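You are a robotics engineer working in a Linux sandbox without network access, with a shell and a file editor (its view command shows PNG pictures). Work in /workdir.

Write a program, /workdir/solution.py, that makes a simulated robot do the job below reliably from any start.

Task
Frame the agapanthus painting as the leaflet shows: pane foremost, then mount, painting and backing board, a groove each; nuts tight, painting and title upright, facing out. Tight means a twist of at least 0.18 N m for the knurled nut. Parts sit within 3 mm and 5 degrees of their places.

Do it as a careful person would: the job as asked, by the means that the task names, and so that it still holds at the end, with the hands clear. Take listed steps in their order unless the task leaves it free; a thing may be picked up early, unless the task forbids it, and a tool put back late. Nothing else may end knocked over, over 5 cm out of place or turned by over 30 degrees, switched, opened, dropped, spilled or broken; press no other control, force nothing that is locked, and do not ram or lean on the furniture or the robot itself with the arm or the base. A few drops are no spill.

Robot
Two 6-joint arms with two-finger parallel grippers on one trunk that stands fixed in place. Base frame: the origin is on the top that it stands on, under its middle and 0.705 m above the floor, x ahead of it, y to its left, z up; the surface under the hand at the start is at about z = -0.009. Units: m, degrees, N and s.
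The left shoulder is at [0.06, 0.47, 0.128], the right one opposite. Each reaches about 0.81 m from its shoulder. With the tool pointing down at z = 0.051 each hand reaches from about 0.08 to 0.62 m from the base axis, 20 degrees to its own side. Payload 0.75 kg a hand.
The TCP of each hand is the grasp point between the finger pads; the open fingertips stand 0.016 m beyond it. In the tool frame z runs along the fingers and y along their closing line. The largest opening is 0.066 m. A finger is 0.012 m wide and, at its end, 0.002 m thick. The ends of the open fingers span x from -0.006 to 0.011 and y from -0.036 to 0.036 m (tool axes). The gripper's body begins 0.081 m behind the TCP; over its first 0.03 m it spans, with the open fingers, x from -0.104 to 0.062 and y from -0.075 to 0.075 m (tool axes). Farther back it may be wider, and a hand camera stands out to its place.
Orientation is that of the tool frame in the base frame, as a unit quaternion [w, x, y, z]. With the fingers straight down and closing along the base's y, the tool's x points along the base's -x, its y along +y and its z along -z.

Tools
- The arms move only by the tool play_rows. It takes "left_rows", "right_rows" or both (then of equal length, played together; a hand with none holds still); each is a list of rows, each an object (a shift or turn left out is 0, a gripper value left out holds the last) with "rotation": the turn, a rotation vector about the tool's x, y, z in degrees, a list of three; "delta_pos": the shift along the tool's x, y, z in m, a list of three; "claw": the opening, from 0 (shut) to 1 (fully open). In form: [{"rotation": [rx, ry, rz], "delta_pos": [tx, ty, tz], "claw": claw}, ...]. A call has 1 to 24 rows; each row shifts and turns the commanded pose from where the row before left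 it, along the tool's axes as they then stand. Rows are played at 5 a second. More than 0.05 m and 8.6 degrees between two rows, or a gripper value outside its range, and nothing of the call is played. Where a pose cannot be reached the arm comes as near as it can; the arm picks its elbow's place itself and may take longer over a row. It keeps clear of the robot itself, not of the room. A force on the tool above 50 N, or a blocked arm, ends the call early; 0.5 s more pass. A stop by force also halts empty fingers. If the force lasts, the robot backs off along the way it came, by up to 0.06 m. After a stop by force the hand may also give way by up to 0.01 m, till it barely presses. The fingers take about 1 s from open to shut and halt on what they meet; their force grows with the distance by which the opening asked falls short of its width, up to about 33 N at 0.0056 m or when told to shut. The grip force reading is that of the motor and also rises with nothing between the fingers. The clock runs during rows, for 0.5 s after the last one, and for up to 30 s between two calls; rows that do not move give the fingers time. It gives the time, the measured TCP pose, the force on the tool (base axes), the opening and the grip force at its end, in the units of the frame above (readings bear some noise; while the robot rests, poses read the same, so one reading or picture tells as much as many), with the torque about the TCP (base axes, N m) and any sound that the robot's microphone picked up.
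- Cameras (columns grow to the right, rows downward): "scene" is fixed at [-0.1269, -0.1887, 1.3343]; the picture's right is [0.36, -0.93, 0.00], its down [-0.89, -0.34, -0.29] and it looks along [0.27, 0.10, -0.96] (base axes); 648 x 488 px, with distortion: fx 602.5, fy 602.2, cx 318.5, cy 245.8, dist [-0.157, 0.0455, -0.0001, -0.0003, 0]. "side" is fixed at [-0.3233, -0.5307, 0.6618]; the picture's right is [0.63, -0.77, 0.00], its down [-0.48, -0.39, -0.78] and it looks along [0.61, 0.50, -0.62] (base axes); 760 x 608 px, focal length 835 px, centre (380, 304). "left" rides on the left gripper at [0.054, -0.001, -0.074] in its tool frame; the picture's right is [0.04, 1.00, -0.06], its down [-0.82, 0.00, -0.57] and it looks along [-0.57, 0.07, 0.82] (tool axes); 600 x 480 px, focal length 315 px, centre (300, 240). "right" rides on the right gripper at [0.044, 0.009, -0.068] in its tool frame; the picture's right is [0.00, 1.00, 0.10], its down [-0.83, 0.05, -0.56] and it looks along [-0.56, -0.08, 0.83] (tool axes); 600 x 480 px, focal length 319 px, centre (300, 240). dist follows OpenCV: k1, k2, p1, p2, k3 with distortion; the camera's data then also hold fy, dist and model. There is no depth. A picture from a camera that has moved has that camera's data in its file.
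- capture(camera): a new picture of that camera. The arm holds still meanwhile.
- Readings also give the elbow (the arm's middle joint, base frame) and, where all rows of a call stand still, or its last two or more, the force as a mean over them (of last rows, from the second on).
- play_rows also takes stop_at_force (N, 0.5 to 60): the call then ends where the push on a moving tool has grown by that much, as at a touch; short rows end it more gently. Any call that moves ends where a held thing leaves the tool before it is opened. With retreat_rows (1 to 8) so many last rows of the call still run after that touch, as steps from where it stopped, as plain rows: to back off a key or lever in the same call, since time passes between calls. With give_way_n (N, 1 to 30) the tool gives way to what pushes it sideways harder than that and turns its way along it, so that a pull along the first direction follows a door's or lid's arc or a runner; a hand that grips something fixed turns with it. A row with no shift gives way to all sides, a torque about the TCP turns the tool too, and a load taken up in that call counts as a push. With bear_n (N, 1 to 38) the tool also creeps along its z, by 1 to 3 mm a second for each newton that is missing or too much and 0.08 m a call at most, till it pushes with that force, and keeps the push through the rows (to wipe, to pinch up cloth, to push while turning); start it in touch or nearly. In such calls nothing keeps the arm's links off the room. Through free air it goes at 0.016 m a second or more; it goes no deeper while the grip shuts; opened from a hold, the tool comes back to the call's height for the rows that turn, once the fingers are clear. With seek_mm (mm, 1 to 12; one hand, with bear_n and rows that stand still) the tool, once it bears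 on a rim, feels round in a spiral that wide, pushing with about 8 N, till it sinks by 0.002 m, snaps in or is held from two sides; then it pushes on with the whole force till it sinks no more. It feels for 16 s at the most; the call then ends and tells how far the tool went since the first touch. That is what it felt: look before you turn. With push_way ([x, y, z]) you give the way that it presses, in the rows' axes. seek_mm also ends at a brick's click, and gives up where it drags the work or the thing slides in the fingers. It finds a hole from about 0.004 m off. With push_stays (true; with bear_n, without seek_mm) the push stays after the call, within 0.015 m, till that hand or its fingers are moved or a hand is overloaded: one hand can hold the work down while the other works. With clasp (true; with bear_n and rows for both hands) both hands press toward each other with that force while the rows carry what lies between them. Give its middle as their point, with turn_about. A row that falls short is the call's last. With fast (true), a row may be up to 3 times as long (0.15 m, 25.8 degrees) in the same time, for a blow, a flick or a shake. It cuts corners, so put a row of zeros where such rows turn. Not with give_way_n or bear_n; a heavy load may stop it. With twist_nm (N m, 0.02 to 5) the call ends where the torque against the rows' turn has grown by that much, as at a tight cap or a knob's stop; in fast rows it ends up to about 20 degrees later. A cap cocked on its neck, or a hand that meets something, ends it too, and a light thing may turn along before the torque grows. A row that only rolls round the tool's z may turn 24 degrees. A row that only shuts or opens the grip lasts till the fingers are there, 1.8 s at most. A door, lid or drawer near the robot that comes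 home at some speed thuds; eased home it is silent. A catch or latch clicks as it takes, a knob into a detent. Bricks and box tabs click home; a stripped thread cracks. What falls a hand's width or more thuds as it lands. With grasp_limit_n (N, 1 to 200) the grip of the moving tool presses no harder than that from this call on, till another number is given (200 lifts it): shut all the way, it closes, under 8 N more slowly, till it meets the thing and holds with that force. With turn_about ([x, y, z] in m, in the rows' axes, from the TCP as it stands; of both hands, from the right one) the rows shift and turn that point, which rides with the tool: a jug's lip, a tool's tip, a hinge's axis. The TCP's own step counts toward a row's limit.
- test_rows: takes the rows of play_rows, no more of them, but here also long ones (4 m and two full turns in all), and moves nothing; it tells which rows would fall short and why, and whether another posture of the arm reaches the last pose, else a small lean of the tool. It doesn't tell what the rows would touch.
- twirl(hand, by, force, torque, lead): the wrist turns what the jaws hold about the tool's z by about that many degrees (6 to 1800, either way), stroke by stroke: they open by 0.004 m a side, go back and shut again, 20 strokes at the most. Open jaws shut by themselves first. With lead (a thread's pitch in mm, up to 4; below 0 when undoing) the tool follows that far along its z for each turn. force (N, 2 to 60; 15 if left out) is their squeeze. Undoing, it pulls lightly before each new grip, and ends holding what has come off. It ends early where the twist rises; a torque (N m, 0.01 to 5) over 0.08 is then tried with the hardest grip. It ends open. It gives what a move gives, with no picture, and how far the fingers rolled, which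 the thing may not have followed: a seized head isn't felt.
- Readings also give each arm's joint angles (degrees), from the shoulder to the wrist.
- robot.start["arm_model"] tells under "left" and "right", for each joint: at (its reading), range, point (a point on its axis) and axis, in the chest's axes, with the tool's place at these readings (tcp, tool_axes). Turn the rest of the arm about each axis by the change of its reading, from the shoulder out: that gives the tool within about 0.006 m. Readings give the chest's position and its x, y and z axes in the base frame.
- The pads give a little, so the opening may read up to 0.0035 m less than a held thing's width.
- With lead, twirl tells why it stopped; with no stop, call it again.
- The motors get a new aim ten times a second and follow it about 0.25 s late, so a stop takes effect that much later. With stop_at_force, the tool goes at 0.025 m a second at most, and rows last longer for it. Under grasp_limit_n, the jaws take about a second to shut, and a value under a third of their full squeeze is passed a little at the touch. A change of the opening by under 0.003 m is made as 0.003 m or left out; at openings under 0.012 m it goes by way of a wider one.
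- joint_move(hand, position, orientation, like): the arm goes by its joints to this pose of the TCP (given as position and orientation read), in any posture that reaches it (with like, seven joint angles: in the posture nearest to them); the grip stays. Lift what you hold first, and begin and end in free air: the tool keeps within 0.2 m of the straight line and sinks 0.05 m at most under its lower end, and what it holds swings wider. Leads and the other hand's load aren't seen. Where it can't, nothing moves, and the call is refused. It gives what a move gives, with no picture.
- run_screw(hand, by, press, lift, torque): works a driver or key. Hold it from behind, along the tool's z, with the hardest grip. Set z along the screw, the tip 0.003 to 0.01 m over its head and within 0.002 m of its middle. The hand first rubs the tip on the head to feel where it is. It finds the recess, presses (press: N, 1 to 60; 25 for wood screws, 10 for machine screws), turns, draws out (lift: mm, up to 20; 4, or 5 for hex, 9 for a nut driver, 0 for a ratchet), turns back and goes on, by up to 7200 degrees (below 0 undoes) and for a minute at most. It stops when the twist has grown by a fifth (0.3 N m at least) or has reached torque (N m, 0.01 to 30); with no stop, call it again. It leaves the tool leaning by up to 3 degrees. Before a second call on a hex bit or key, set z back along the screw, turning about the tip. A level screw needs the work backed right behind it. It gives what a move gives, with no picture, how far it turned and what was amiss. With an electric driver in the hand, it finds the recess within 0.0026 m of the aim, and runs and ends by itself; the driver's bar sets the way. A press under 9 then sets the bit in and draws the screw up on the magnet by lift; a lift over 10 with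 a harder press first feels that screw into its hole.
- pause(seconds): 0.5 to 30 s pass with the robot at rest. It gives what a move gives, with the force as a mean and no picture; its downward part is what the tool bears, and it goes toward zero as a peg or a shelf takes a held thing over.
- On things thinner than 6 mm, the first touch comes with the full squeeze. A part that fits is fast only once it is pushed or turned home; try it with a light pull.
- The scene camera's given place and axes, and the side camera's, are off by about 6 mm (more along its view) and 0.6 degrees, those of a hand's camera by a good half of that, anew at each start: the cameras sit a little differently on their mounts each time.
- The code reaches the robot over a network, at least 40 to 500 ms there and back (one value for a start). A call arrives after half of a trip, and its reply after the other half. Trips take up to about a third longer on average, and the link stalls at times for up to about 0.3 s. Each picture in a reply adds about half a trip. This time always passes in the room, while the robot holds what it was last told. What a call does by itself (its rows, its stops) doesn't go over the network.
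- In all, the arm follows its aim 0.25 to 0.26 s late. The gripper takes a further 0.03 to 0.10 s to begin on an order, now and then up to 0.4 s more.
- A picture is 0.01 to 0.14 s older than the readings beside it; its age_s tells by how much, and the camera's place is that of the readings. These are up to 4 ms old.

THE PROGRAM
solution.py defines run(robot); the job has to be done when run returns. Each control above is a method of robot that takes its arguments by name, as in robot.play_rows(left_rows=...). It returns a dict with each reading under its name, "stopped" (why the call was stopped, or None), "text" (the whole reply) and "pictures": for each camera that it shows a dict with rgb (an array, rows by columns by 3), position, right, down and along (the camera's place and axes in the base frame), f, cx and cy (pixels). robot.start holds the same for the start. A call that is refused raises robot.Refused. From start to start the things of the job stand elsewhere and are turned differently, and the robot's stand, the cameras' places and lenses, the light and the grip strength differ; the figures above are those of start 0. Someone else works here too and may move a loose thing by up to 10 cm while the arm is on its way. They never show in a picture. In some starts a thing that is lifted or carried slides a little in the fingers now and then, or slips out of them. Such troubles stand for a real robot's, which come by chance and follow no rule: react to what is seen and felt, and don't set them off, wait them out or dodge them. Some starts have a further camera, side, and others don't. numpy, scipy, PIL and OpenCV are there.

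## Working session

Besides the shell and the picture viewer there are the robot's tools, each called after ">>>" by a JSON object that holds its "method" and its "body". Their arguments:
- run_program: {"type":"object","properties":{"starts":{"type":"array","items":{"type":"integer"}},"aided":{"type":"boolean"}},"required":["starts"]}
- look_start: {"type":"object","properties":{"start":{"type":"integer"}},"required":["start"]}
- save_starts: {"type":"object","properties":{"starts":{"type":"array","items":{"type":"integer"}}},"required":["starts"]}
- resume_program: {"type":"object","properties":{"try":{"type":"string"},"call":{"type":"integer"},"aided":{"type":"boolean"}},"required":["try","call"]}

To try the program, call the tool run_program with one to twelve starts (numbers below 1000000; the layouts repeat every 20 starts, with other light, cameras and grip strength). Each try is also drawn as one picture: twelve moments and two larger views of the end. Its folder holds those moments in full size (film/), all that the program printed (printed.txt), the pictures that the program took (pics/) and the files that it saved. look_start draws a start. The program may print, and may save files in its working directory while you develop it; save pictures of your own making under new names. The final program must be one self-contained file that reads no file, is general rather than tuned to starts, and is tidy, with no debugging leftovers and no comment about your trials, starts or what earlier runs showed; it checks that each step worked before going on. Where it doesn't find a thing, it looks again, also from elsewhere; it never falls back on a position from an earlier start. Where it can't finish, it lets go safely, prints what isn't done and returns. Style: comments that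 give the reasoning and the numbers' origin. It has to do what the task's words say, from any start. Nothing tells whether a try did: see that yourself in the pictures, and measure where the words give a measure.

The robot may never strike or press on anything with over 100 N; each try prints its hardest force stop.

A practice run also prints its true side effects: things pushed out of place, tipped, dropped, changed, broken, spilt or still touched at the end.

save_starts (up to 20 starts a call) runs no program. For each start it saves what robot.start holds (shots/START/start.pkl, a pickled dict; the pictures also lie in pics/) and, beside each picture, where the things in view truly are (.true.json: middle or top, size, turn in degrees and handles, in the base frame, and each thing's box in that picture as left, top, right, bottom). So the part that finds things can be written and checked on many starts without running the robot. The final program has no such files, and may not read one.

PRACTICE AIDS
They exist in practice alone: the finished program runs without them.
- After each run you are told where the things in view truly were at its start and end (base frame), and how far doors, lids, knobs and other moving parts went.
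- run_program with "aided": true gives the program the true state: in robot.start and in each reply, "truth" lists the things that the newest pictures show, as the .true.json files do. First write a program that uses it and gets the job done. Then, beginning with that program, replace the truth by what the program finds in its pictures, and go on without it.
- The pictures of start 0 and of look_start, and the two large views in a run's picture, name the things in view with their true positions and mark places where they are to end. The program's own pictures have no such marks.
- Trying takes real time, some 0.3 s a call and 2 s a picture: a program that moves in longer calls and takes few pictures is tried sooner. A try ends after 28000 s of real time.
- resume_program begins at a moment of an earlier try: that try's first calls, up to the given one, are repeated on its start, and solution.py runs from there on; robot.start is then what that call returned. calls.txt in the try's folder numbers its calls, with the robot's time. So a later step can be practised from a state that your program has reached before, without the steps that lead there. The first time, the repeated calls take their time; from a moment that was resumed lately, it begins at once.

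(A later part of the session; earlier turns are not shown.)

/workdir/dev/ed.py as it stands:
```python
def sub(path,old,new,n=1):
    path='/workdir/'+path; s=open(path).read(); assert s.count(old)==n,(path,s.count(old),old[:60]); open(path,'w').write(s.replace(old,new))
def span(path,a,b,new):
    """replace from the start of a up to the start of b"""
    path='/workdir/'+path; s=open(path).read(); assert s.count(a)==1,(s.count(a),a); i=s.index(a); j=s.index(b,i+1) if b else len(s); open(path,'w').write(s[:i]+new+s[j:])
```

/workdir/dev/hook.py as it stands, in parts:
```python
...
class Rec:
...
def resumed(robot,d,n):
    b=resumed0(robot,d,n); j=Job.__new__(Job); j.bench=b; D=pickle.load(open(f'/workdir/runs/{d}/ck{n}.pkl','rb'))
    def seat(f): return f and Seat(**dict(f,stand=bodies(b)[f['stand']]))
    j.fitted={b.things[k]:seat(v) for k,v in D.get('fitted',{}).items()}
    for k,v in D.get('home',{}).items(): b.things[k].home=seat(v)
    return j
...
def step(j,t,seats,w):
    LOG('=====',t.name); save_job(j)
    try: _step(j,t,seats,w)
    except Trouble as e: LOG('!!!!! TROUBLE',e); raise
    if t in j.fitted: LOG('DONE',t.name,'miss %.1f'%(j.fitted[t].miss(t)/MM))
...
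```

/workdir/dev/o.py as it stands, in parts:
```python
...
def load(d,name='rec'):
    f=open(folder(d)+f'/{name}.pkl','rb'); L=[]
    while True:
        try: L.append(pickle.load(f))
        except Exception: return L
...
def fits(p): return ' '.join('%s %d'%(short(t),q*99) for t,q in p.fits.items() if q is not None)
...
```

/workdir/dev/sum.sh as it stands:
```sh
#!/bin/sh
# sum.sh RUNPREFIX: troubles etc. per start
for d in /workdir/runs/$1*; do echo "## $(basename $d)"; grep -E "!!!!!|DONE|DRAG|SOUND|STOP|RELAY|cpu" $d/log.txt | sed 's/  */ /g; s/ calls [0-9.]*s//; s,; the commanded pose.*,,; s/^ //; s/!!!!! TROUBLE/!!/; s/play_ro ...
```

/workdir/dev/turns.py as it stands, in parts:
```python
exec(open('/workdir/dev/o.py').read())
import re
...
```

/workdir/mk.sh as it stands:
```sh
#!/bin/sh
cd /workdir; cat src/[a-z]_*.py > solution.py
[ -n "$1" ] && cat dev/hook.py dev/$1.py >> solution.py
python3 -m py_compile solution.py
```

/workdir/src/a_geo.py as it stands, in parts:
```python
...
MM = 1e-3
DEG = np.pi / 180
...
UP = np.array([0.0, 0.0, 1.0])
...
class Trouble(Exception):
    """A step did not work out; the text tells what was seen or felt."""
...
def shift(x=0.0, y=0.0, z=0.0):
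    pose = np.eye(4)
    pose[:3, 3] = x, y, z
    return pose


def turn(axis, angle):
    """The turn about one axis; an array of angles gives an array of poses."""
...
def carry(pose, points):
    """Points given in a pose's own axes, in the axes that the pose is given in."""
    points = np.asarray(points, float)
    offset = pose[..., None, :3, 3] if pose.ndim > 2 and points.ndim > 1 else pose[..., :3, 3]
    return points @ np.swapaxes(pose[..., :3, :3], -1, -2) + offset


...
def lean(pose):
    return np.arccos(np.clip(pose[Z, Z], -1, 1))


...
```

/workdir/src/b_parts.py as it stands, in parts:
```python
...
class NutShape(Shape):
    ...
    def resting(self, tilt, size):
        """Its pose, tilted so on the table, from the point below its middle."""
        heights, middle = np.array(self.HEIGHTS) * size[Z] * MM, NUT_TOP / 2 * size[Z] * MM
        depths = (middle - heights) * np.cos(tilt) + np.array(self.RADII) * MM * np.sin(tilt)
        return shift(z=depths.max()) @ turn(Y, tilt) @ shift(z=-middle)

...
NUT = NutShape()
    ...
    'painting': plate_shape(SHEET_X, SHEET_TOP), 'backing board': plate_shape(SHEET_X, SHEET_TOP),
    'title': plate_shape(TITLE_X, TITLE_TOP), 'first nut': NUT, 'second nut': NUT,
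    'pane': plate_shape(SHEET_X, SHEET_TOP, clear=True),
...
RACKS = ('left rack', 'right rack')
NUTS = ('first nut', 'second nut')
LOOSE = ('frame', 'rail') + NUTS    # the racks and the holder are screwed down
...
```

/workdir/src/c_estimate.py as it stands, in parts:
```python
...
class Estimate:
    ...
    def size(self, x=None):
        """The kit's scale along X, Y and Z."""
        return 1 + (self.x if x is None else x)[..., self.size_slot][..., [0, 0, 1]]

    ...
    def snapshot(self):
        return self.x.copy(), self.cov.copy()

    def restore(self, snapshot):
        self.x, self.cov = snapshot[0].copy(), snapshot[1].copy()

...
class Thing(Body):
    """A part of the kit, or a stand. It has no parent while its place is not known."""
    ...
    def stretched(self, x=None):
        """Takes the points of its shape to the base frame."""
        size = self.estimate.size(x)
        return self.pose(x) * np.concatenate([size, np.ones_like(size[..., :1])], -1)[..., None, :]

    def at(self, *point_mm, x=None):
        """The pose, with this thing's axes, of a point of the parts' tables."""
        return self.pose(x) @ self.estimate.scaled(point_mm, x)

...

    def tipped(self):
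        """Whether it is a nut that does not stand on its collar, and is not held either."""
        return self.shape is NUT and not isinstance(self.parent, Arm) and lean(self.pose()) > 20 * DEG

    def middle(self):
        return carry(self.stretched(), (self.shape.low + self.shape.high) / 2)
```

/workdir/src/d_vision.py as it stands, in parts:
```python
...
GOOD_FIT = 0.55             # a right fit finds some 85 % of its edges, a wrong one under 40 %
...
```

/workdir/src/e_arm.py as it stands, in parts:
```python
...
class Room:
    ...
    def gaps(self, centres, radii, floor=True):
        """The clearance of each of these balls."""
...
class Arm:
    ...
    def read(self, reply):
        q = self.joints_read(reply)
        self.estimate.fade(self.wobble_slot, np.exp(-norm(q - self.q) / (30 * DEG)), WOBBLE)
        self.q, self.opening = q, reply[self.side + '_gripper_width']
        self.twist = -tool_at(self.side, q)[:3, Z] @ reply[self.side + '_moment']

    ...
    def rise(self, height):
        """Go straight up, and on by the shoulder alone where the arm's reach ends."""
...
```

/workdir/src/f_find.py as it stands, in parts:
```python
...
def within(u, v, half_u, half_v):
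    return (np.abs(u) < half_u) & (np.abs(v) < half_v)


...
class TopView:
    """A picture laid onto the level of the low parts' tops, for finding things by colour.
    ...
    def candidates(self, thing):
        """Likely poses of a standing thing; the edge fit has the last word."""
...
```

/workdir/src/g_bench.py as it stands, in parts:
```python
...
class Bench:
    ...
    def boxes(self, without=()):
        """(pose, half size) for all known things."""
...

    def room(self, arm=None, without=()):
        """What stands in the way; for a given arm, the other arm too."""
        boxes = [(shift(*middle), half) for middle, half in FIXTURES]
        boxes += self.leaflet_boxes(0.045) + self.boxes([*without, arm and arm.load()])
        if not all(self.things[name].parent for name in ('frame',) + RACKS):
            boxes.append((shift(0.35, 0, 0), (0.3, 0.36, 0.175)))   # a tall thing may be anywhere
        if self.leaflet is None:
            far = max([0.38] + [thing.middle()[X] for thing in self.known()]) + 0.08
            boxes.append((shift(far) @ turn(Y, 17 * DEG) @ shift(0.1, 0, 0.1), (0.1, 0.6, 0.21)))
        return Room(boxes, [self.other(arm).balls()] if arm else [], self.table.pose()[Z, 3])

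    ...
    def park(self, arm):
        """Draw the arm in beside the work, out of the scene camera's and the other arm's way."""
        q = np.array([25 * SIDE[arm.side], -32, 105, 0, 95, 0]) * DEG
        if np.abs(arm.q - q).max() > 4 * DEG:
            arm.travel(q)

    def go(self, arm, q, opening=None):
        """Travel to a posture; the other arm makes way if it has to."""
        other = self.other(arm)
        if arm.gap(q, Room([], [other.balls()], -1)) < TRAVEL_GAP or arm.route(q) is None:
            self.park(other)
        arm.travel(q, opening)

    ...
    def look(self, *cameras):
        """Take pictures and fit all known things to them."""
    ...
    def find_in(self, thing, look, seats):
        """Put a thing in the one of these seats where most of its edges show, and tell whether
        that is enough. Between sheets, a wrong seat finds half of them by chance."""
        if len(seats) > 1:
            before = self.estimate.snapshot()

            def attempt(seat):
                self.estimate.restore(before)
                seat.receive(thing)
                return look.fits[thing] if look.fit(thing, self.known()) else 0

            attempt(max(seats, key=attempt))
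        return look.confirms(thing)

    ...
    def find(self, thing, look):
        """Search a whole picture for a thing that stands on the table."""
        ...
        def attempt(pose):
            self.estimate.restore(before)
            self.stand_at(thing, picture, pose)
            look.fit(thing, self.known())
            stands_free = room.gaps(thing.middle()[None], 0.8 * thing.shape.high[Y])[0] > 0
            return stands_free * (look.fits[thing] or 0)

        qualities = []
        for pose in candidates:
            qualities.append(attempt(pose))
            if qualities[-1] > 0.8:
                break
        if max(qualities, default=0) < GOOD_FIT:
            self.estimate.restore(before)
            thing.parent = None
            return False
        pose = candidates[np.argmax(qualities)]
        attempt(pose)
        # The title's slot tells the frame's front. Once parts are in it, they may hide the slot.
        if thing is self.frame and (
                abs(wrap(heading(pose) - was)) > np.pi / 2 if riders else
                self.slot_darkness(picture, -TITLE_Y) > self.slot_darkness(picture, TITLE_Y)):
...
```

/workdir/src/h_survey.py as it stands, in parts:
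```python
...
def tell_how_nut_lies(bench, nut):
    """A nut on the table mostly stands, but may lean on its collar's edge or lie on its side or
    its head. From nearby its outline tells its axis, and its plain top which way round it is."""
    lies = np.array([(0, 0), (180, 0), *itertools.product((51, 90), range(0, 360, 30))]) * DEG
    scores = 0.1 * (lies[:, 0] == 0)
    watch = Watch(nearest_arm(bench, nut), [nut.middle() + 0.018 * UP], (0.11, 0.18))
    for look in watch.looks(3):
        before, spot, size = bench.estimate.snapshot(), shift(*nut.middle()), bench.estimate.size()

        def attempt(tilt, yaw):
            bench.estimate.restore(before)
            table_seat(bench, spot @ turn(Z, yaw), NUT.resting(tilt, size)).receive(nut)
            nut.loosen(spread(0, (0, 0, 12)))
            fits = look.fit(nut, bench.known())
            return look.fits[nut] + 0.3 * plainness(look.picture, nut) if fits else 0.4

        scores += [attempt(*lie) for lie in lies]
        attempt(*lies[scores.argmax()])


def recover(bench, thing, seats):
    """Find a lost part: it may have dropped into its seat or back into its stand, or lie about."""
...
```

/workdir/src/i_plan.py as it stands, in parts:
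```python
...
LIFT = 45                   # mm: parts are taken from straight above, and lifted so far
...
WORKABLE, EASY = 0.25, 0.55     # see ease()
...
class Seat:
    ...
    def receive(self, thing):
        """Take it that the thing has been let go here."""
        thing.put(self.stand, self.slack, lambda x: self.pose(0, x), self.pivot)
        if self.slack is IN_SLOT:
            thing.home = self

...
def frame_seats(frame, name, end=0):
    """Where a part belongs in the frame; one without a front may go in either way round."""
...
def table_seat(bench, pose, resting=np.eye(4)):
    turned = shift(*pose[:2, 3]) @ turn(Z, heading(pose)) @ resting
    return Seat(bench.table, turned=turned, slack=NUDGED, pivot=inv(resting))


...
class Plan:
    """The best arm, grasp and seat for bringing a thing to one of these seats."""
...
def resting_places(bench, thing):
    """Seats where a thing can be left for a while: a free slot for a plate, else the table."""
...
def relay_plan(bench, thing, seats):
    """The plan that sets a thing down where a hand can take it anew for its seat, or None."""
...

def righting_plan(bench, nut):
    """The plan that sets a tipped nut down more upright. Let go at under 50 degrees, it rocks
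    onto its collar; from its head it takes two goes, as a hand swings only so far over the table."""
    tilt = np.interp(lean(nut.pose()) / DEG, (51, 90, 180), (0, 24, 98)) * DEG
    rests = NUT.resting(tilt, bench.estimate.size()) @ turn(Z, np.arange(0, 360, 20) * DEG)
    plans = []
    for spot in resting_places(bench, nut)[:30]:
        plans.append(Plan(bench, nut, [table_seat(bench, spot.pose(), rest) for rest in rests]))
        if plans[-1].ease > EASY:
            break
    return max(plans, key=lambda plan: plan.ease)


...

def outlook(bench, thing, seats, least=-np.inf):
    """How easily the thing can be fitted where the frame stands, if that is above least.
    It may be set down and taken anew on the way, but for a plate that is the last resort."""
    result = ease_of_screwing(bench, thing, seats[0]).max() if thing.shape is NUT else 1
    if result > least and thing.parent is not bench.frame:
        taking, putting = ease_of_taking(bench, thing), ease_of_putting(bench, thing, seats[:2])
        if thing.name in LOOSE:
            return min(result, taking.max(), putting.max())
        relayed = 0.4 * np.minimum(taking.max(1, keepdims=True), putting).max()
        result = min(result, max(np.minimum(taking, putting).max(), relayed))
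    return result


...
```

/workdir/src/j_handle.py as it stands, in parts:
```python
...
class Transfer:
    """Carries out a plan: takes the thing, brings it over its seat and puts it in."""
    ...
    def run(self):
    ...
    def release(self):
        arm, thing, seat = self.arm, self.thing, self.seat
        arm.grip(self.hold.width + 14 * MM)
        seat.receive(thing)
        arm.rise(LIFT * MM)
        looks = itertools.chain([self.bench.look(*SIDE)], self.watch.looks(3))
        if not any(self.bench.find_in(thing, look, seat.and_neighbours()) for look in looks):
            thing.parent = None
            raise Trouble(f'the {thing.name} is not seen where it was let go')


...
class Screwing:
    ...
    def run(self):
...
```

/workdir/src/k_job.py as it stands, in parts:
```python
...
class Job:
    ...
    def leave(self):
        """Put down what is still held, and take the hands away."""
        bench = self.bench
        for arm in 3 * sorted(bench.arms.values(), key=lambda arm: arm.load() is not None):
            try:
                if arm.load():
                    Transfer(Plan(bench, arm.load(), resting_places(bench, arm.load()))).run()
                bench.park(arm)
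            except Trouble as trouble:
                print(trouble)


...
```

```bash
cd /workdir && python3 - <<'E'
import sys; sys.path.insert(0,'dev')
from ed import *
span('src/i_plan.py','def righting_plan','def outlook','''def setting_down_plan(bench, thing):
    """The plan that sets a thing down safely, and a nut as upright as the hand can. Let go at
    24 degrees, it rocks onto its collar; from its head it only gets to its side at one go."""
    spots = resting_places(bench, thing)
    if thing.shape is not NUT:
        return Plan(bench, thing, spots)
    plans = {}
    for tilt, spot in itertools.product((0, 24, 98), spots[:16]):
        rests = NUT.resting(tilt * DEG, bench.estimate.size()) @ turn(Z, np.arange(18) * 20 * DEG)
        plan = Plan(bench, thing, [table_seat(bench, spot.pose(), rest) for rest in rests])
        plans[plan] = plan.ease - tilt / 500
        if plan.ease > 2 * WORKABLE:
            break
    return max(plans, key=plans.get)


def transfer_plan(bench, thing, seats):
    """Straight to a seat if that is workable; else to where the thing can be taken anew.
    That is also tried now and then with a rail or nut that keeps giving trouble in the hand."""
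    held, plan = isinstance(thing.parent, Arm), Plan(bench, thing, seats)
    if thing.shape is NUT and not held and lean(thing.pose()) > 20 * DEG:
        plan = setting_down_plan(bench, thing)
    elif plan.ease < WORKABLE or held and thing.name in LOOSE and thing.troubles % 3 == 2:
        plan = relay_plan(bench, thing, seats) or plan
    if plan.ease <= 0 and held:
        plan = setting_down_plan(bench, thing)
    if plan.ease <= 0:
        raise Trouble(f'no hand can bring the {thing.name} to its place')
    return plan


''')
span('src/c_estimate.py','    def tipped','    def middle','')
sub('src/g_bench.py','''    def room(self, arm=None''','''    def level(self, point):
        """The height of the rack or the frame's base under a point, or 0 for the bare table."""
        for stand in map(self.things.get, ('frame',) + RACKS):
            if stand.parent and within(*carry(inv(stand.stretched()), point)[:2],
                                       *stand.shape.high[:2]):
                return stand.shape.boxes[0, 1, Z] * self.estimate.size()[Z]
        return 0.0

    def room(self, arm=None''')
sub('src/g_bench.py','''        before = self.estimate.snapshot()

        def attempt(pose):''','''        if thing.shape is NUT and thing.troubles:   # it may have fallen onto a rack or the base
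            candidates += [shift(z=self.level(pose[:3, 3])) @ pose
                           for pose in TopView(self, picture, 36 * MM).candidates(thing)
                           if self.level(pose[:3, 3])]
        before = self.estimate.snapshot()

        def attempt(pose):''')
sub('src/g_bench.py','''            stands_free = room.gaps(thing.middle()[None], 0.8 * thing.shape.high[Y])[0] > 0
''','''            stands_free = room.gaps(thing.middle() + 3 * MM * UP, 0.8 * thing.shape.high[Y]) > 0
''')
sub('src/j_handle.py','''        arm.rise(LIFT * MM)
        looks =''','''        arm.rise(LIFT * MM)
        if lean(seat.pose()) > 10 * DEG:
            thing.parent = None     # it rocks and rolls, and has to be found anew
            return
        looks =''')
sub('src/k_job.py','''                if arm.load():
                    Transfer(Plan(bench, arm.load(), resting_places(bench, arm.load()))).run()
''','''                plan = arm.load() and setting_down_plan(bench, arm.load())
                if plan and plan.ease > 0:
                    Transfer(plan).run()
''')
E
cat > /tmp/n7.py <<'E'
exec(open('/workdir/dev/o.py').read())
for d in sorted(glob.glob('runs/03[23]*')):
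    d=os.path.basename(d); out=[]
    ls=[(n,c) for n,c in looks(d) if c==('scene',)]
    for n,c in ls[1::max(len(ls)//5,1)]:
        b,c=at(d,n)
        if not all(b.things[k].parent for k in NUTS): continue
        L=b.look(*c); t=Thing(b.estimate,'first nut'); t.troubles=1; b.things['x']=t
        if b.find(t,L): out.append('%d %.2f %s'%(n,L.fits[t],(t.middle()/MM).round()))
    print(d[-3:],*out,end=' | ')
E
OMP_NUM_THREADS=1 python3 /tmp/n7.py
```

```text
140 | 141 677 0.63 [ 407. -300.   27.] | 142 | 143 | 144 | 145 | 146 | 147 | 148 | 150 | 149 | 151 | 152 79 0.61 [ 206. -107.   19.] 283 0.67 [ 207. -106.   19.] | 153 | 154 | 155 | 156 | 157 | 158 | 159 | 168 | 
```

```bash
cd /workdir && grep -h "find .* nut .* True" runs/0[23]*/log.txt | awk '{printf "%.2f\n",$6}' | sort | uniq -c | tr '\n' ' '; echo; grep -h "find .* True" runs/03*/log.txt | grep -v nut | sed 's/ rack/rack/' | awk '{if ($5<0.75) printf "%s %.2f; ",$4,$5}'
```

```text
      1 0.80       1 0.95      53 1.00 
holder 0.71; rail 0.63; rightrack 0.65; rail 0.65; leftrack 0.68; leftrack 0.66; rightrack 0.62; 
```

```bash
cd /workdir && python3 - <<'E'
import sys; sys.path.insert(0,'dev')
from ed import *
sub('src/g_bench.py','''        if max(qualities, default=0) < GOOD_FIT:
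''','''        # A nut's small outline is matched by chance more easily.
        if max(qualities, default=0) < (0.72 if thing.shape is NUT else GOOD_FIT):
''')
sub('src/h_survey.py','''        before, spot, size = bench.estimate.snapshot(), shift(*nut.middle()), bench.estimate.size()

        def attempt(tilt, yaw):
            bench.estimate.restore(before)
            table_seat(bench, spot @ turn(Z, yaw), NUT.resting(tilt, size)).receive(nut)
''','''        before, middle = bench.estimate.snapshot(), nut.middle()

        def attempt(tilt, yaw):
            bench.estimate.restore(before)
            resting = shift(z=bench.level(middle)) @ NUT.resting(tilt, bench.estimate.size())
            table_seat(bench, shift(*middle) @ turn(Z, yaw), resting).receive(nut)
''')
E
cat > dev/t_drop.py <<'E'
def tilting_plan(bench,nut,tilt,spots=None,z=0):
    rests = shift(z=z)@NUT.resting(tilt, bench.estimate.size()) @ turn(Z, np.arange(0, 360, 20) * DEG)
    plans = []
    for spot in spots or resting_places(bench, nut)[20:60]:
        plans.append(Plan(bench, nut, [table_seat(bench, spot.pose(), rest) for rest in rests]))
        if plans[-1].ease > EASY: break
    return max(plans, key=lambda plan: plan.ease)
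def run(robot):
  try:
    j=resumed(robot,'033_start152',233); b=j.bench
    for x in b.arms.values(): b.park(x)
    b.look('scene')
    t=min((b.things[n] for n in NUTS),key=lambda t:t.middle()[Y]); seats=frame_seats(b.frame,t.name,1)
    def truth(): 
        T=min((x for x in R.truth if 'nut' in x['name']),key=lambda x:norm(x['centre']-t.middle()),default=None); return T and (T['centre'],T['tilt'])
    for tilt in (72,160,'rack',56):
        if tilt=='rack':
            ps=[tilting_plan(b,t,0,[table_seat(b,b.things[r].at(20,10,0))],b.level(b.things[r].middle())) for r in RACKS]; p=max(ps,key=lambda p:p.ease)
        else: p=tilting_plan(b,t,tilt*DEG)
        print('##',tilt,'ease %.2f'%p.ease,R.n)
        if p.ease<.15: continue
        try: Transfer(p).run()
        except Trouble as e: print(e)
        t.parent=None; t.troubles=1
        for i in range(5):
            try:
                if t.parent is None: recover(b,t,seats); print(R.n,'seen %.0f'%(lean(t.pose())/DEG),(t.middle()/MM).round(),truth())
                if lean(t.pose())<.3 and t.parent is b.table: break
                j.step(t,seats,0)
            except Trouble as e: print(e)
    j.step(t,seats,0); print(t.parent is b.frame, truth())
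  except Exception: print(traceback.format_exc()[-700:])
E
./mk.sh t_drop
```

```text
(no output)
```

>>> {"method": "resume_program", "body": {"try": "033_start152", "call": 233, "aided": true}}

```text
start 152: the program ran to its end; ended at 994 s after 269 calls; force stops 0; side effects: none; picture: runs/039_start152/film.png
truly, at the start (base frame, m): standing frame middle [0.342, 0.033, 0.065], turned -92.0 degrees; acrylic pane middle [0.247, 0.237, 0.044], turned -96.0 degrees; blue window mount middle [0.206, -0.18, 0.044], turned -96.0 degrees; agapanthus painting middle [0.332, 0.228, 0.044], turned -96.0 degrees; backing board middle [0.291, -0.189, 0.044], turned -96.0 degrees; top rail middle [0.099, 0.155, 0.0], turned 69.0 degrees; title plate middle [0.149, -0.175, 0.007], turned -96.0 degrees; knurled nut middle [0.145, -0.046, 0.0], turned -85.0 degrees; knurled nut middle [0.216, 0.081, 0.0], turned -100.0 degrees; framing leaflet middle [0.507, -0.097, 0.105], turned -86.0 degrees
truly, at the end (base frame, m): standing frame middle [0.342, 0.033, 0.065], turned -92.0 degrees; acrylic pane middle [0.335, 0.034, 0.069], turned -92.0 degrees; blue window mount middle [0.342, 0.033, 0.069], turned -92.0 degrees; agapanthus painting middle [0.348, 0.034, 0.069], turned -92.0 degrees; backing board middle [0.354, 0.033, 0.069], turned -92.0 degrees; top rail middle [0.345, 0.033, 0.12], turned 88.0 degrees; title plate middle [0.149, -0.175, 0.007], turned -96.0 degrees; knurled nut middle [0.342, -0.045, 0.143], turned -101.0 degrees; knurled nut middle [0.216, 0.081, 0.0], turned -100.0 degrees; framing leaflet middle [0.507, -0.097, 0.105], turned -86.0 degrees
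## 72 ease 1.00 7
61 seen 90 [483. 313.   5.] ([0.483, 0.309, 0.003], 90)
115 seen 0 [ 87. 225.   1.] ([0.087, 0.225, 0.0], 0)
## 160 ease -0.01 115
## rack ease 1.00 115
167 seen 0 [300. 215.  19.] ([0.299, 0.213, 0.018], 0)
## 56 ease 1.00 167
222 seen 0 [482. 296.   1.] ([0.482, 0.292, 0.0], 0)
True ([0.342, -0.045, 0.143], 0)
```

```bash
cd /workdir && sed -i "s/for tilt in (72,160,'rack',56):/for tilt in (72,160):/; s/if lean(t.pose())<.3 and t.parent is b.table: break/if tilt==72 or lean(t.pose())<.3 and t.parent is b.table: break/; s/for i in range(5)/for i in range(6)/; s/\[20:60\]/[0:60]/" dev/t_drop.py && ./mk.sh t_drop
```

```text
(no output)
```

>>> {"method": "resume_program", "body": {"try": "033_start152", "call": 233, "aided": true}}

```text
start 152: the program ran to its end; ended at 1009 s after 261 calls; force stops 0; side effects: none; picture: runs/040_start152/film.png
truly, at the start (base frame, m): standing frame middle [0.342, 0.033, 0.065], turned -92.0 degrees; acrylic pane middle [0.247, 0.237, 0.044], turned -96.0 degrees; blue window mount middle [0.206, -0.18, 0.044], turned -96.0 degrees; agapanthus painting middle [0.332, 0.228, 0.044], turned -96.0 degrees; backing board middle [0.291, -0.189, 0.044], turned -96.0 degrees; top rail middle [0.099, 0.155, 0.0], turned 69.0 degrees; title plate middle [0.149, -0.175, 0.007], turned -96.0 degrees; knurled nut middle [0.145, -0.046, 0.0], turned -85.0 degrees; knurled nut middle [0.216, 0.081, 0.0], turned -100.0 degrees; framing leaflet middle [0.507, -0.097, 0.105], turned -86.0 degrees
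truly, at the end (base frame, m): standing frame middle [0.342, 0.034, 0.065], turned -92.0 degrees; acrylic pane middle [0.335, 0.034, 0.069], turned -92.0 degrees; blue window mount middle [0.342, 0.033, 0.069], turned -92.0 degrees; agapanthus painting middle [0.348, 0.034, 0.069], turned -92.0 degrees; backing board middle [0.355, 0.033, 0.069], turned -92.0 degrees; top rail middle [0.345, 0.033, 0.12], turned 88.0 degrees; title plate middle [0.149, -0.175, 0.007], turned -96.0 degrees; knurled nut middle [0.342, -0.045, 0.143], turned -63.0 degrees; knurled nut middle [0.216, 0.081, 0.0], turned -100.0 degrees; framing leaflet middle [0.507, -0.097, 0.105], turned -86.0 degrees
## 72 ease 0.98 7
the left arm was stopped on its way: stopped in row 6 (left hand): the held thing left the tool; the commanded pose is now the measured one
47 seen 180 [35. 74.  1.] ([0.032, 0.073, 0.0], 180)
## 160 ease 0.46 47
99 seen 180 [473. 227.   1.] None
160 seen 90 [ 88. 226.   5.] ([0.086, 0.226, 0.003], 90)
215 seen 0 [ 86. 227.   1.] ([0.084, 0.227, 0.0], 0)
True ([0.342, -0.045, 0.143], 0)
```

```bash
cd /workdir && ./mk.sh t_all && awk 'length>100 {print FILENAME": "FNR}' src/*.py; du -sh runs; df -h /workdir | tail -1
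```

```text
src/d_vision.py: 248
src/e_arm.py: 163
src/i_plan.py: 183
src/i_plan.py: 304
src/j_handle.py: 62
src/j_handle.py: 337
9.1G	runs
/dev/vda        252G   12G   70G  15% /
```

>>> {"method": "run_program", "body": {"starts": [171,173,174,177,188,170,176,160,163,165], "aided": true}}

```text
start 171: the program ran to its end; ended at 1728 s after 1003 calls; force stops 0; side effects: none; picture: runs/041_start171/film.png
truly, at the start (base frame, m): standing frame middle [0.42, 0.03, 0.084], turned -85.0 degrees; acrylic pane middle [0.419, -0.191, 0.059], turned -85.0 degrees; blue window mount middle [0.334, -0.199, 0.06], turned -85.0 degrees; agapanthus painting middle [0.377, 0.294, 0.059], turned -85.0 degrees; backing board middle [0.288, 0.286, 0.059], turned -85.0 degrees; top rail middle [0.171, 0.018, 0.008], turned -161.0 degrees; title plate middle [0.265, -0.205, 0.015], turned -85.0 degrees; knurled nut middle [0.232, 0.139, 0.008], turned -132.0 degrees; knurled nut middle [0.176, -0.294, 0.008], turned -117.0 degrees; framing leaflet middle [0.623, 0.082, 0.134], turned -90.0 degrees
truly, at the end (base frame, m): standing frame middle [0.382, 0.026, 0.084], turned -104.0 degrees; acrylic pane middle [0.374, 0.028, 0.088], turned -104.0 degrees; blue window mount middle [0.381, 0.026, 0.088], turned -104.0 degrees; agapanthus painting middle [0.388, 0.025, 0.088], turned -104.0 degrees; backing board middle [0.394, 0.023, 0.088], turned -104.0 degrees; top rail middle [0.385, 0.026, 0.149], turned -104.0 degrees; title plate middle [0.352, 0.033, 0.026], turned -104.0 degrees; knurled nut middle [0.404, 0.106, 0.168], turned -20.0 degrees; knurled nut middle [0.365, -0.054, 0.168], turned 2.0 degrees
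first nut: the first nut is not felt between the fingers
title: the title does not go in
The painting is framed.

start 173: the program ran to its end; ended at 1439 s after 746 calls; force stops 0; side effects: none; picture: runs/041_start173/film.png
truly, at the start (base frame, m): standing frame middle [0.389, 0.049, 0.075], turned 63.0 degrees; acrylic pane middle [0.275, 0.279, 0.053], turned -85.0 degrees; blue window mount middle [0.314, -0.16, 0.053], turned -85.0 degrees; agapanthus painting middle [0.361, 0.287, 0.053], turned -85.0 degrees; backing board middle [0.398, -0.152, 0.053], turned -85.0 degrees; top rail middle [0.198, 0.072, 0.008], turned 80.0 degrees; title plate middle [0.253, -0.166, 0.015], turned -85.0 degrees; knurled nut middle [0.414, 0.26, 0.008], turned 172.0 degrees; knurled nut middle [0.134, -0.142, 0.008], turned 67.0 degrees; framing leaflet middle [0.586, 0.028, 0.128], turned -86.0 degrees
truly, at the end (base frame, m): standing frame middle [0.357, 0.047, 0.075], turned 46.0 degrees; acrylic pane middle [0.363, 0.042, 0.078], turned 46.0 degrees; blue window mount middle [0.358, 0.047, 0.078], turned -134.0 degrees; agapanthus painting middle [0.353, 0.051, 0.078], turned 46.0 degrees; backing board middle [0.348, 0.056, 0.078], turned -134.0 degrees; top rail middle [0.355, 0.049, 0.131], turned 46.0 degrees; title plate middle [0.379, 0.026, 0.024], turned 46.0 degrees; knurled nut middle [0.301, -0.008, 0.148], turned 96.0 degrees; knurled nut middle [0.41, 0.105, 0.148], turned -139.0 degrees
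The painting is framed.

start 174: the program ran to its end; ended at 1491 s after 688 calls; force stops 0; side effects: none; picture: runs/041_start174/film.png
truly, at the start (base frame, m): standing frame middle [0.276, 0.073, 0.069], turned -89.0 degrees; acrylic pane middle [0.226, 0.274, 0.048], turned -88.0 degrees; blue window mount middle [0.242, -0.155, 0.048], turned -88.0 degrees; agapanthus painting middle [0.314, 0.277, 0.048], turned -88.0 degrees; backing board middle [0.325, -0.152, 0.048], turned -88.0 degrees; top rail middle [0.113, 0.247, 0.005], turned 115.0 degrees; title plate middle [0.181, -0.157, 0.011], turned -88.0 degrees; knurled nut middle [0.183, -0.057, 0.005], turned -166.0 degrees; knurled nut middle [0.371, -0.087, 0.005], turned -15.0 degrees; framing leaflet middle [0.547, 0.074, 0.126], turned -90.0 degrees
truly, at the end (base frame, m): standing frame middle [0.274, 0.076, 0.069], turned -88.0 degrees; acrylic pane middle [0.267, 0.075, 0.073], turned -88.0 degrees; blue window mount middle [0.274, 0.075, 0.073], turned -88.0 degrees; agapanthus painting middle [0.28, 0.076, 0.073], turned -88.0 degrees; backing board middle [0.287, 0.075, 0.073], turned -88.0 degrees; top rail middle [0.277, 0.075, 0.123], turned 92.0 degrees; title plate middle [0.245, 0.074, 0.02], turned -88.0 degrees; knurled nut middle [0.274, 0.152, 0.139], turned -29.0 degrees; knurled nut middle [0.279, -0.001, 0.139], turned 13.0 degrees
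The painting is framed.

start 177: the program ran to its end; ended at 1439 s after 741 calls; force stops 0; side effects: none; picture: runs/041_start177/film.png
truly, at the start (base frame, m): standing frame middle [0.172, 0.185, 0.063], turned -106.0 degrees; acrylic pane middle [0.292, 0.374, 0.043], turned -85.0 degrees; blue window mount middle [0.341, -0.107, 0.043], turned -85.0 degrees; agapanthus painting middle [0.379, 0.383, 0.043], turned -85.0 degrees; backing board middle [0.42, -0.1, 0.043], turned -85.0 degrees; top rail middle [0.35, 0.222, -0.001], turned -148.0 degrees; title plate middle [0.271, -0.114, 0.006], turned -85.0 degrees; knurled nut middle [0.383, 0.073, -0.001], turned 11.0 degrees; knurled nut middle [0.151, -0.174, -0.001], turned 147.0 degrees; framing leaflet middle [0.607, 0.118, 0.112], turned -93.0 degrees
truly, at the end (base frame, m): standing frame middle [0.249, 0.177, 0.063], turned -64.0 degrees; acrylic pane middle [0.243, 0.173, 0.067], turned -64.0 degrees; blue window mount middle [0.248, 0.176, 0.067], turned -64.0 degrees; agapanthus painting middle [0.254, 0.179, 0.067], turned -64.0 degrees; backing board middle [0.259, 0.182, 0.067], turned 116.0 degrees; top rail middle [0.252, 0.178, 0.118], turned -64.0 degrees; title plate middle [0.223, 0.163, 0.014], turned -64.0 degrees; knurled nut middle [0.285, 0.11, 0.134], turned 149.0 degrees; knurled nut middle [0.218, 0.246, 0.134], turned -136.0 degrees
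The painting is framed.

start 188: the program ran to its end; ended at 1801 s after 1167 calls; force stops 0; side effects: none; picture: runs/041_start188/film.png
truly, at the start (base frame, m): standing frame middle [0.311, -0.055, 0.074], turned 110.0 degrees; acrylic pane middle [0.314, -0.309, 0.052], turned -90.0 degrees; blue window mount middle [0.234, -0.308, 0.052], turned -90.0 degrees; agapanthus painting middle [0.321, 0.146, 0.052], turned -90.0 degrees; backing board middle [0.233, 0.146, 0.052], turned -90.0 degrees; top rail middle [0.054, -0.125, 0.006], turned -3.0 degrees; title plate middle [0.167, -0.308, 0.013], turned -90.0 degrees; knurled nut middle [0.2, -0.117, 0.006], turned 110.0 degrees; knurled nut middle [0.08, -0.176, 0.006], turned 60.0 degrees; framing leaflet middle [0.523, -0.057, 0.117], turned -90.0 degrees
truly, at the end (base frame, m): standing frame middle [0.248, -0.064, 0.074], turned 102.0 degrees; acrylic pane middle [0.256, -0.062, 0.078], turned -78.0 degrees; blue window mount middle [0.249, -0.064, 0.078], turned 102.0 degrees; agapanthus painting middle [0.244, -0.066, 0.078], turned 102.0 degrees; backing board middle [0.237, -0.066, 0.078], turned -78.0 degrees; top rail middle [0.247, -0.065, 0.132], turned 102.0 degrees; title plate middle [0.277, -0.058, 0.023], turned 102.0 degrees; knurled nut middle [0.23, 0.011, 0.149], turned -38.0 degrees; knurled nut middle [0.262, -0.14, 0.149], turned -94.0 degrees
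title: the title does not go in
title: the title does not go in
The painting is framed.

start 170: the program ran to its end; ended at 1286 s after 768 calls; force stops 0; side effects: none; picture: runs/041_start170/film.png
truly, at the start (base frame, m): standing frame middle [0.386, -0.002, 0.086], turned -104.0 degrees; acrylic pane middle [0.296, 0.238, 0.061], turned -91.0 degrees; blue window mount middle [0.289, -0.227, 0.061], turned -91.0 degrees; agapanthus painting middle [0.388, 0.235, 0.061], turned -91.0 degrees; backing board middle [0.372, -0.229, 0.061], turned -91.0 degrees; top rail middle [0.171, 0.026, 0.008], turned -59.0 degrees; title plate middle [0.206, -0.225, 0.015], turned -91.0 degrees; knurled nut middle [0.449, 0.155, 0.008], turned 8.0 degrees; knurled nut middle [0.523, -0.189, 0.008], turned -72.0 degrees
truly, at the end (base frame, m): standing frame middle [0.381, 0.001, 0.086], turned -98.0 degrees; acrylic pane middle [0.373, 0.002, 0.09], turned -98.0 degrees; blue window mount middle [0.381, 0.001, 0.09], turned -98.0 degrees; agapanthus painting middle [0.387, 0.0, 0.09], turned -98.0 degrees; backing board middle [0.394, -0.001, 0.09], turned -98.0 degrees; top rail middle [0.385, 0.001, 0.152], turned -98.0 degrees; title plate middle [0.351, 0.004, 0.026], turned -98.0 degrees; knurled nut middle [0.395, 0.08, 0.172], turned 160.0 degrees; knurled nut middle [0.373, -0.079, 0.172], turned 54.0 degrees
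The painting is framed.

start 176: the program ran to its end; ended at 1571 s after 948 calls; force stops 0; side effects: none; picture: runs/041_start176/film.png
truly, at the start (base frame, m): standing frame middle [0.329, 0.043, 0.065], turned -93.0 degrees; acrylic pane middle [0.284, 0.261, 0.044], turned -96.0 degrees; blue window mount middle [0.237, -0.171, 0.044], turned -96.0 degrees; agapanthus painting middle [0.377, 0.25, 0.044], turned -96.0 degrees; backing board middle [0.323, -0.181, 0.044], turned -96.0 degrees; top rail middle [0.158, 0.14, -0.001], turned -91.0 degrees; title plate middle [0.179, -0.165, 0.006], turned -96.0 degrees; knurled nut middle [0.416, 0.098, -0.001], turned 45.0 degrees; knurled nut middle [0.242, 0.072, -0.001], turned -23.0 degrees; framing leaflet middle [0.532, 0.033, 0.111], turned -96.0 degrees
truly, at the end (base frame, m): standing frame middle [0.259, 0.044, 0.065], turned -84.0 degrees; acrylic pane middle [0.251, 0.043, 0.069], turned -84.0 degrees; blue window mount middle [0.259, 0.044, 0.069], turned -84.0 degrees; agapanthus painting middle [0.265, 0.045, 0.069], turned -84.0 degrees; backing board middle [0.272, 0.045, 0.069], turned -84.0 degrees; top rail middle [0.262, 0.045, 0.121], turned -84.0 degrees; title plate middle [0.228, 0.041, 0.015], turned -84.0 degrees; knurled nut middle [0.253, 0.125, 0.138], turned -138.0 degrees; knurled nut middle [0.27, -0.036, 0.138], turned -148.0 degrees
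first nut: the first nut does not go in
The painting is framed.

start 160: the program ran to its end; ended at 1301 s after 606 calls; force stops 0; side effects: none; picture: runs/041_start160/film.png
truly, at the start (base frame, m): standing frame middle [0.329, 0.005, 0.072], turned -89.0 degrees; acrylic pane middle [0.265, 0.241, 0.049], turned -91.0 degrees; blue window mount middle [0.259, -0.235, 0.049], turned -91.0 degrees; agapanthus painting middle [0.355, 0.239, 0.049], turned -91.0 degrees; backing board middle [0.339, -0.237, 0.049], turned -91.0 degrees; top rail middle [0.196, 0.031, 0.0], turned -83.0 degrees; title plate middle [0.193, -0.234, 0.007], turned -91.0 degrees; knurled nut middle [0.083, 0.004, 0.0], turned 54.0 degrees; knurled nut middle [0.103, -0.188, 0.0], turned -159.0 degrees
truly, at the end (base frame, m): standing frame middle [0.33, 0.007, 0.072], turned -89.0 degrees; acrylic pane middle [0.322, 0.007, 0.076], turned -89.0 degrees; blue window mount middle [0.329, 0.008, 0.076], turned -89.0 degrees; agapanthus painting middle [0.335, 0.007, 0.076], turned -89.0 degrees; backing board middle [0.342, 0.007, 0.076], turned -89.0 degrees; top rail middle [0.333, 0.007, 0.133], turned -89.0 degrees; title plate middle [0.3, 0.006, 0.017], turned -89.0 degrees; knurled nut middle [0.333, -0.07, 0.151], turned 136.0 degrees; knurled nut middle [0.331, 0.085, 0.151], turned 120.0 degrees
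The painting is framed.

start 163: the program ran to its end; ended at 2774 s after 1819 calls; force stops 0; side effects: none; picture: runs/041_start163/film.png
truly, at the start (base frame, m): standing frame middle [0.285, 0.052, 0.077], turned -122.0 degrees; acrylic pane middle [0.239, 0.295, 0.054], turned -92.0 degrees; blue window mount middle [0.228, -0.167, 0.054], turned -92.0 degrees; agapanthus painting middle [0.326, 0.292, 0.054], turned -92.0 degrees; backing board middle [0.312, -0.169, 0.054], turned -92.0 degrees; top rail middle [0.119, 0.076, 0.006], turned 92.0 degrees; title plate middle [0.144, -0.164, 0.013], turned -92.0 degrees; knurled nut middle [0.046, 0.269, 0.006], turned -166.0 degrees; knurled nut middle [0.167, -0.296, 0.006], turned 5.0 degrees
truly, at the end (base frame, m): standing frame middle [0.256, 0.059, 0.077], turned -112.0 degrees; acrylic pane middle [0.249, 0.062, 0.081], turned -113.0 degrees; blue window mount middle [0.255, 0.06, 0.081], turned -113.0 degrees; agapanthus painting middle [0.261, 0.056, 0.081], turned -113.0 degrees; backing board middle [0.268, 0.055, 0.081], turned -113.0 degrees; top rail middle [0.258, 0.058, 0.138], turned 68.0 degrees; title plate middle [0.227, 0.071, 0.023], turned -112.0 degrees; knurled nut middle [0.289, 0.133, 0.156], turned 111.0 degrees; knurled nut middle [0.228, -0.016, 0.156], turned -41.0 degrees
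first nut: the first nut does not come tight
second nut: the second nut does not come tight
second nut: the second nut does not come tight
The painting is framed.

start 165: the program ran to its end; ended at 1525 s after 822 calls; force stops 0; side effects: none; picture: runs/041_start165/film.png
truly, at the start (base frame, m): standing frame middle [0.301, 0.018, 0.066], turned 83.0 degrees; acrylic pane middle [0.315, -0.199, 0.045], turned -96.0 degrees; blue window mount middle [0.23, -0.19, 0.046], turned -96.0 degrees; agapanthus painting middle [0.365, 0.213, 0.045], turned -96.0 degrees; backing board middle [0.274, 0.223, 0.045], turned -96.0 degrees; top rail middle [0.11, 0.151, 0.002], turned -54.0 degrees; title plate middle [0.167, -0.183, 0.008], turned -96.0 degrees; knurled nut middle [0.153, -0.097, 0.002], turned -41.0 degrees; knurled nut middle [0.375, -0.047, 0.002], turned -147.0 degrees; framing leaflet middle [0.535, -0.099, 0.119], turned -97.0 degrees
truly, at the end (base frame, m): standing frame middle [0.261, 0.015, 0.066], turned 80.0 degrees; acrylic pane middle [0.269, 0.014, 0.07], turned -100.0 degrees; blue window mount middle [0.262, 0.015, 0.07], turned -100.0 degrees; agapanthus painting middle [0.256, 0.016, 0.07], turned 80.0 degrees; backing board middle [0.249, 0.017, 0.07], turned -100.0 degrees; top rail middle [0.258, 0.016, 0.121], turned 80.0 degrees; title plate middle [0.291, 0.01, 0.017], turned 80.0 degrees; knurled nut middle [0.245, -0.064, 0.137], turned 150.0 degrees; knurled nut middle [0.272, 0.094, 0.137], turned -45.0 degrees
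first nut: the first nut is not seen as it was
The painting is framed.
```

```bash
cd /workdir; sh dev/sum.sh 041; OMP_NUM_THREADS=1 python3 dev/judge.py 041
```

```text
## 041_start160
pane:0.2@77 moun:1.1@119 pain:0.6@161 back:0.5@206 rail:0.9@249 seco:0.9@413 firs:0.5@564 titl:0.6@599 
  606  cpu 119
## 041_start163
pane:0.4@82 moun:0.6@141 pain:0.9@184 back:0.6@232 rail:0.6@274 
  522  STOP in row 4 (left hand): the torque grew by the amount asked
  545  STOP in row 4 (left hand): the torque grew by the amount asked
  569  STOP in row 4 (left hand): the torque grew by the amount asked
  591  !! the first nut does not come tight
  610  STOP in row 4 (left hand): the torque grew by the amount asked
  636  STOP in row 4 (left hand): the torque grew by the amount asked
  663  STOP in row 4 (left hand): the torque grew by the amount asked
firs:0.4@879 
  1088  STOP in row 4 (left hand): the torque grew by the amount asked
  1154  !! the second nut does not come tight
  1175  STOP in row 4 (left hand): the torque grew by the amount asked
  1198  STOP in row 4 (left hand): the torque grew by the amount asked
  1269  STOP in row 4 (left hand): the torque grew by the amount asked
  1342  STOP in row 4 (left hand): the torque grew by the amount asked
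  1369  STOP in row 4 (left hand): the torque grew by the amount asked
  1417  STOP in row 4 (left hand): the torque grew by the amount asked
  1483  !! the second nut does not come tight
seco:0.4@1728 
  1753  DRAG left (271 53 -130) to (275 47 -111) got (266 50 -118)
  1776  DRAG left (266 50 -118) to (266 50 -110) got (262 53 -113)
titl:0.4@1813 
  1819  cpu 109
## 041_start165
pane:0.6@92 moun:0.5@133 pain:0.2@180 back:0.3@223 rail:0.7@266 seco:0.1@481 
  504  DRAG left (299 20 83) to (272 15 84) got (272 15 85)
  517  !! the first nut is not seen as it was
firs:0.4@750 
  773  DRAG left (275 28 83) to (257 16 80) got (257 16 80)
titl:0.7@817 
  822  cpu 95
## 041_start170
pane:0.7@73 moun:0.5@123 pain:0.4@165 back:0.6@216 rail:1.3@264 firs:0.6@496 
  520  DRAG left (390 -5 -105) to (390 -5 -97) got (388 -5 -98)
seco:0.7@714 titl:0.4@762 
  768  cpu 70
## 041_start171
pane:0.4@75 moun:0.8@127 pain:0.2@177 back:0.6@265 rail:1.1@318 
  344  DRAG left (415 26 -85) to (384 23 -96) got (385 24 -95)
  558  STOP in row 1 (right hand): the held thing left the tool
  560  !! the first nut is not felt between the fingers
firs:0.6@601 seco:0.3@791 
  969  !! the title does not go in
titl:1.5@996 
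  1003  cpu 90
## 041_start173
pane:0.4@100 moun:0.4@142 pain:0.6@189 back:0.8@233 rail:1.2@275 firs:0.1@479 
  504  DRAG left (390 57 64) to (377 56 55) got (376 56 55)
seco:0.6@681 
  706  DRAG left (372 51 55) to (358 53 46) got (358 52 46)
titl:1.0@743 
  746  cpu 76
## 041_start174
pane:0.4@83 moun:0.7@129 pain:0.5@182 back:0.3@232 rail:0.7@274 firs:0.8@447 seco:0.6@640 titl:0.6@680 
  688  cpu 70
## 041_start176
pane:0.7@82 moun:1.0@126 pain:0.7@179 back:0.3@224 rail:1.0@266 
  411  !! the first nut does not go in
firs:0.3@656 
  679  DRAG left (330 35 -93) to (280 39 -89) got (278 39 -88)
  701  DRAG left (277 39 -88) to (262 39 -86) got (260 39 -86)
seco:0.4@899 titl:0.5@940 
  948  cpu 99
## 041_start177
pane:0.3@90 moun:0.4@143 pain:0.7@186 back:0.5@235 rail:1.2@276 firs:1.0@446 seco:1.1@661 
  684  DRAG left (176 201 -109) to (245 178 -63) got (247 178 -63)
titl:0.4@731 
  741  cpu 109
## 041_start188
pane:0.5@78 moun:0.6@125 pain:0.8@167 back:0.5@210 rail:0.6@257 firs:0.5@459 seco:0.7@634 
  658  DRAG left (305 -47 102) to (251 -63 102) got (251 -62 102)
  662  title right ease 1.00 tilt 21 RELAY (234 -307 90) -> (0)
  815  !! the title does not go in
  819  title right ease 1.00 tilt 20 RELAY (234 -307 90) -> (0)
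  958  !! the title does not go in
  962  title right ease 1.00 tilt 20 RELAY (234 -307 -90) -> (0)
titl:0.9@1160 
  1167  cpu 189
_start160 pane 0.6 moun 1.0 pain 0.8 back 0.4 rail 0.7 titl 0.6 nut+ 1.1 nut- 0.4
_start163 pane 0.3 moun 0.7 pain 0.9 back 0.8 rail 0.8 titl 1.1 nut+ 1.0 nut- 1.0
_start165 pane 0.6 moun 0.3 pain 0.9 back 0.6 rail 0.9 titl 1.1 nut- 0.5 nut+ 0.8
_start170 pane 0.7 moun 1.0 pain 0.6 back 0.8 rail 1.6 titl 1.4 nut+ 0.9 nut- 0.6
_start171 pane 0.6 moun 0.5 pain 0.7 back 0.9 rail 1.0 titl 1.5/T9 nut+ 1.4 nut- 0.8
_start173 pane 1.1 moun 1.2 pain 0.9 back 1.0 rail 0.4 titl 0.3 nut+ 0.5 nut- 0.6
_start174 pane 0.8 moun 1.3 pain 0.5 back 1.7 rail 1.2 titl 1.1 nut+ 0.5 nut- 0.8
_start176 pane 0.3 moun 0.9 pain 0.4 back 0.4 rail 0.9 titl 1.0 nut- 0.7 nut+ 1.1
_start177 pane 1.0 moun 0.7 pain 0.5 back 0.9 rail 1.1 titl 1.3 nut+ 0.8 nut- 0.7
_start188 pane 0.9 moun 0.3 pain 1.8 back 1.1 rail 1.6 titl 1.3 nut- 0.8 nut+ 0.8
```

```bash
cd /workdir && ls -ld --time-style=full-iso runs/038* runs/039* runs/040* runs/041* solution.py | awk '{print $6,substr($7,1,8),$9}'
```

```text
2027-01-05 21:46:37 runs/038_start152
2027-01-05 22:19:41 runs/039_start152
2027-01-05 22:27:54 runs/040_start152
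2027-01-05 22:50:06 runs/041_start160
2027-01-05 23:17:19 runs/041_start163
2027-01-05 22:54:38 runs/041_start165
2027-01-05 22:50:50 runs/041_start170
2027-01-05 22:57:37 runs/041_start171
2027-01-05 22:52:43 runs/041_start173
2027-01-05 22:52:36 runs/041_start174
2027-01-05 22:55:56 runs/041_start176
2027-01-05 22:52:43 runs/041_start177
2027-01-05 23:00:34 runs/041_start188
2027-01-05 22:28:52 solution.py
```

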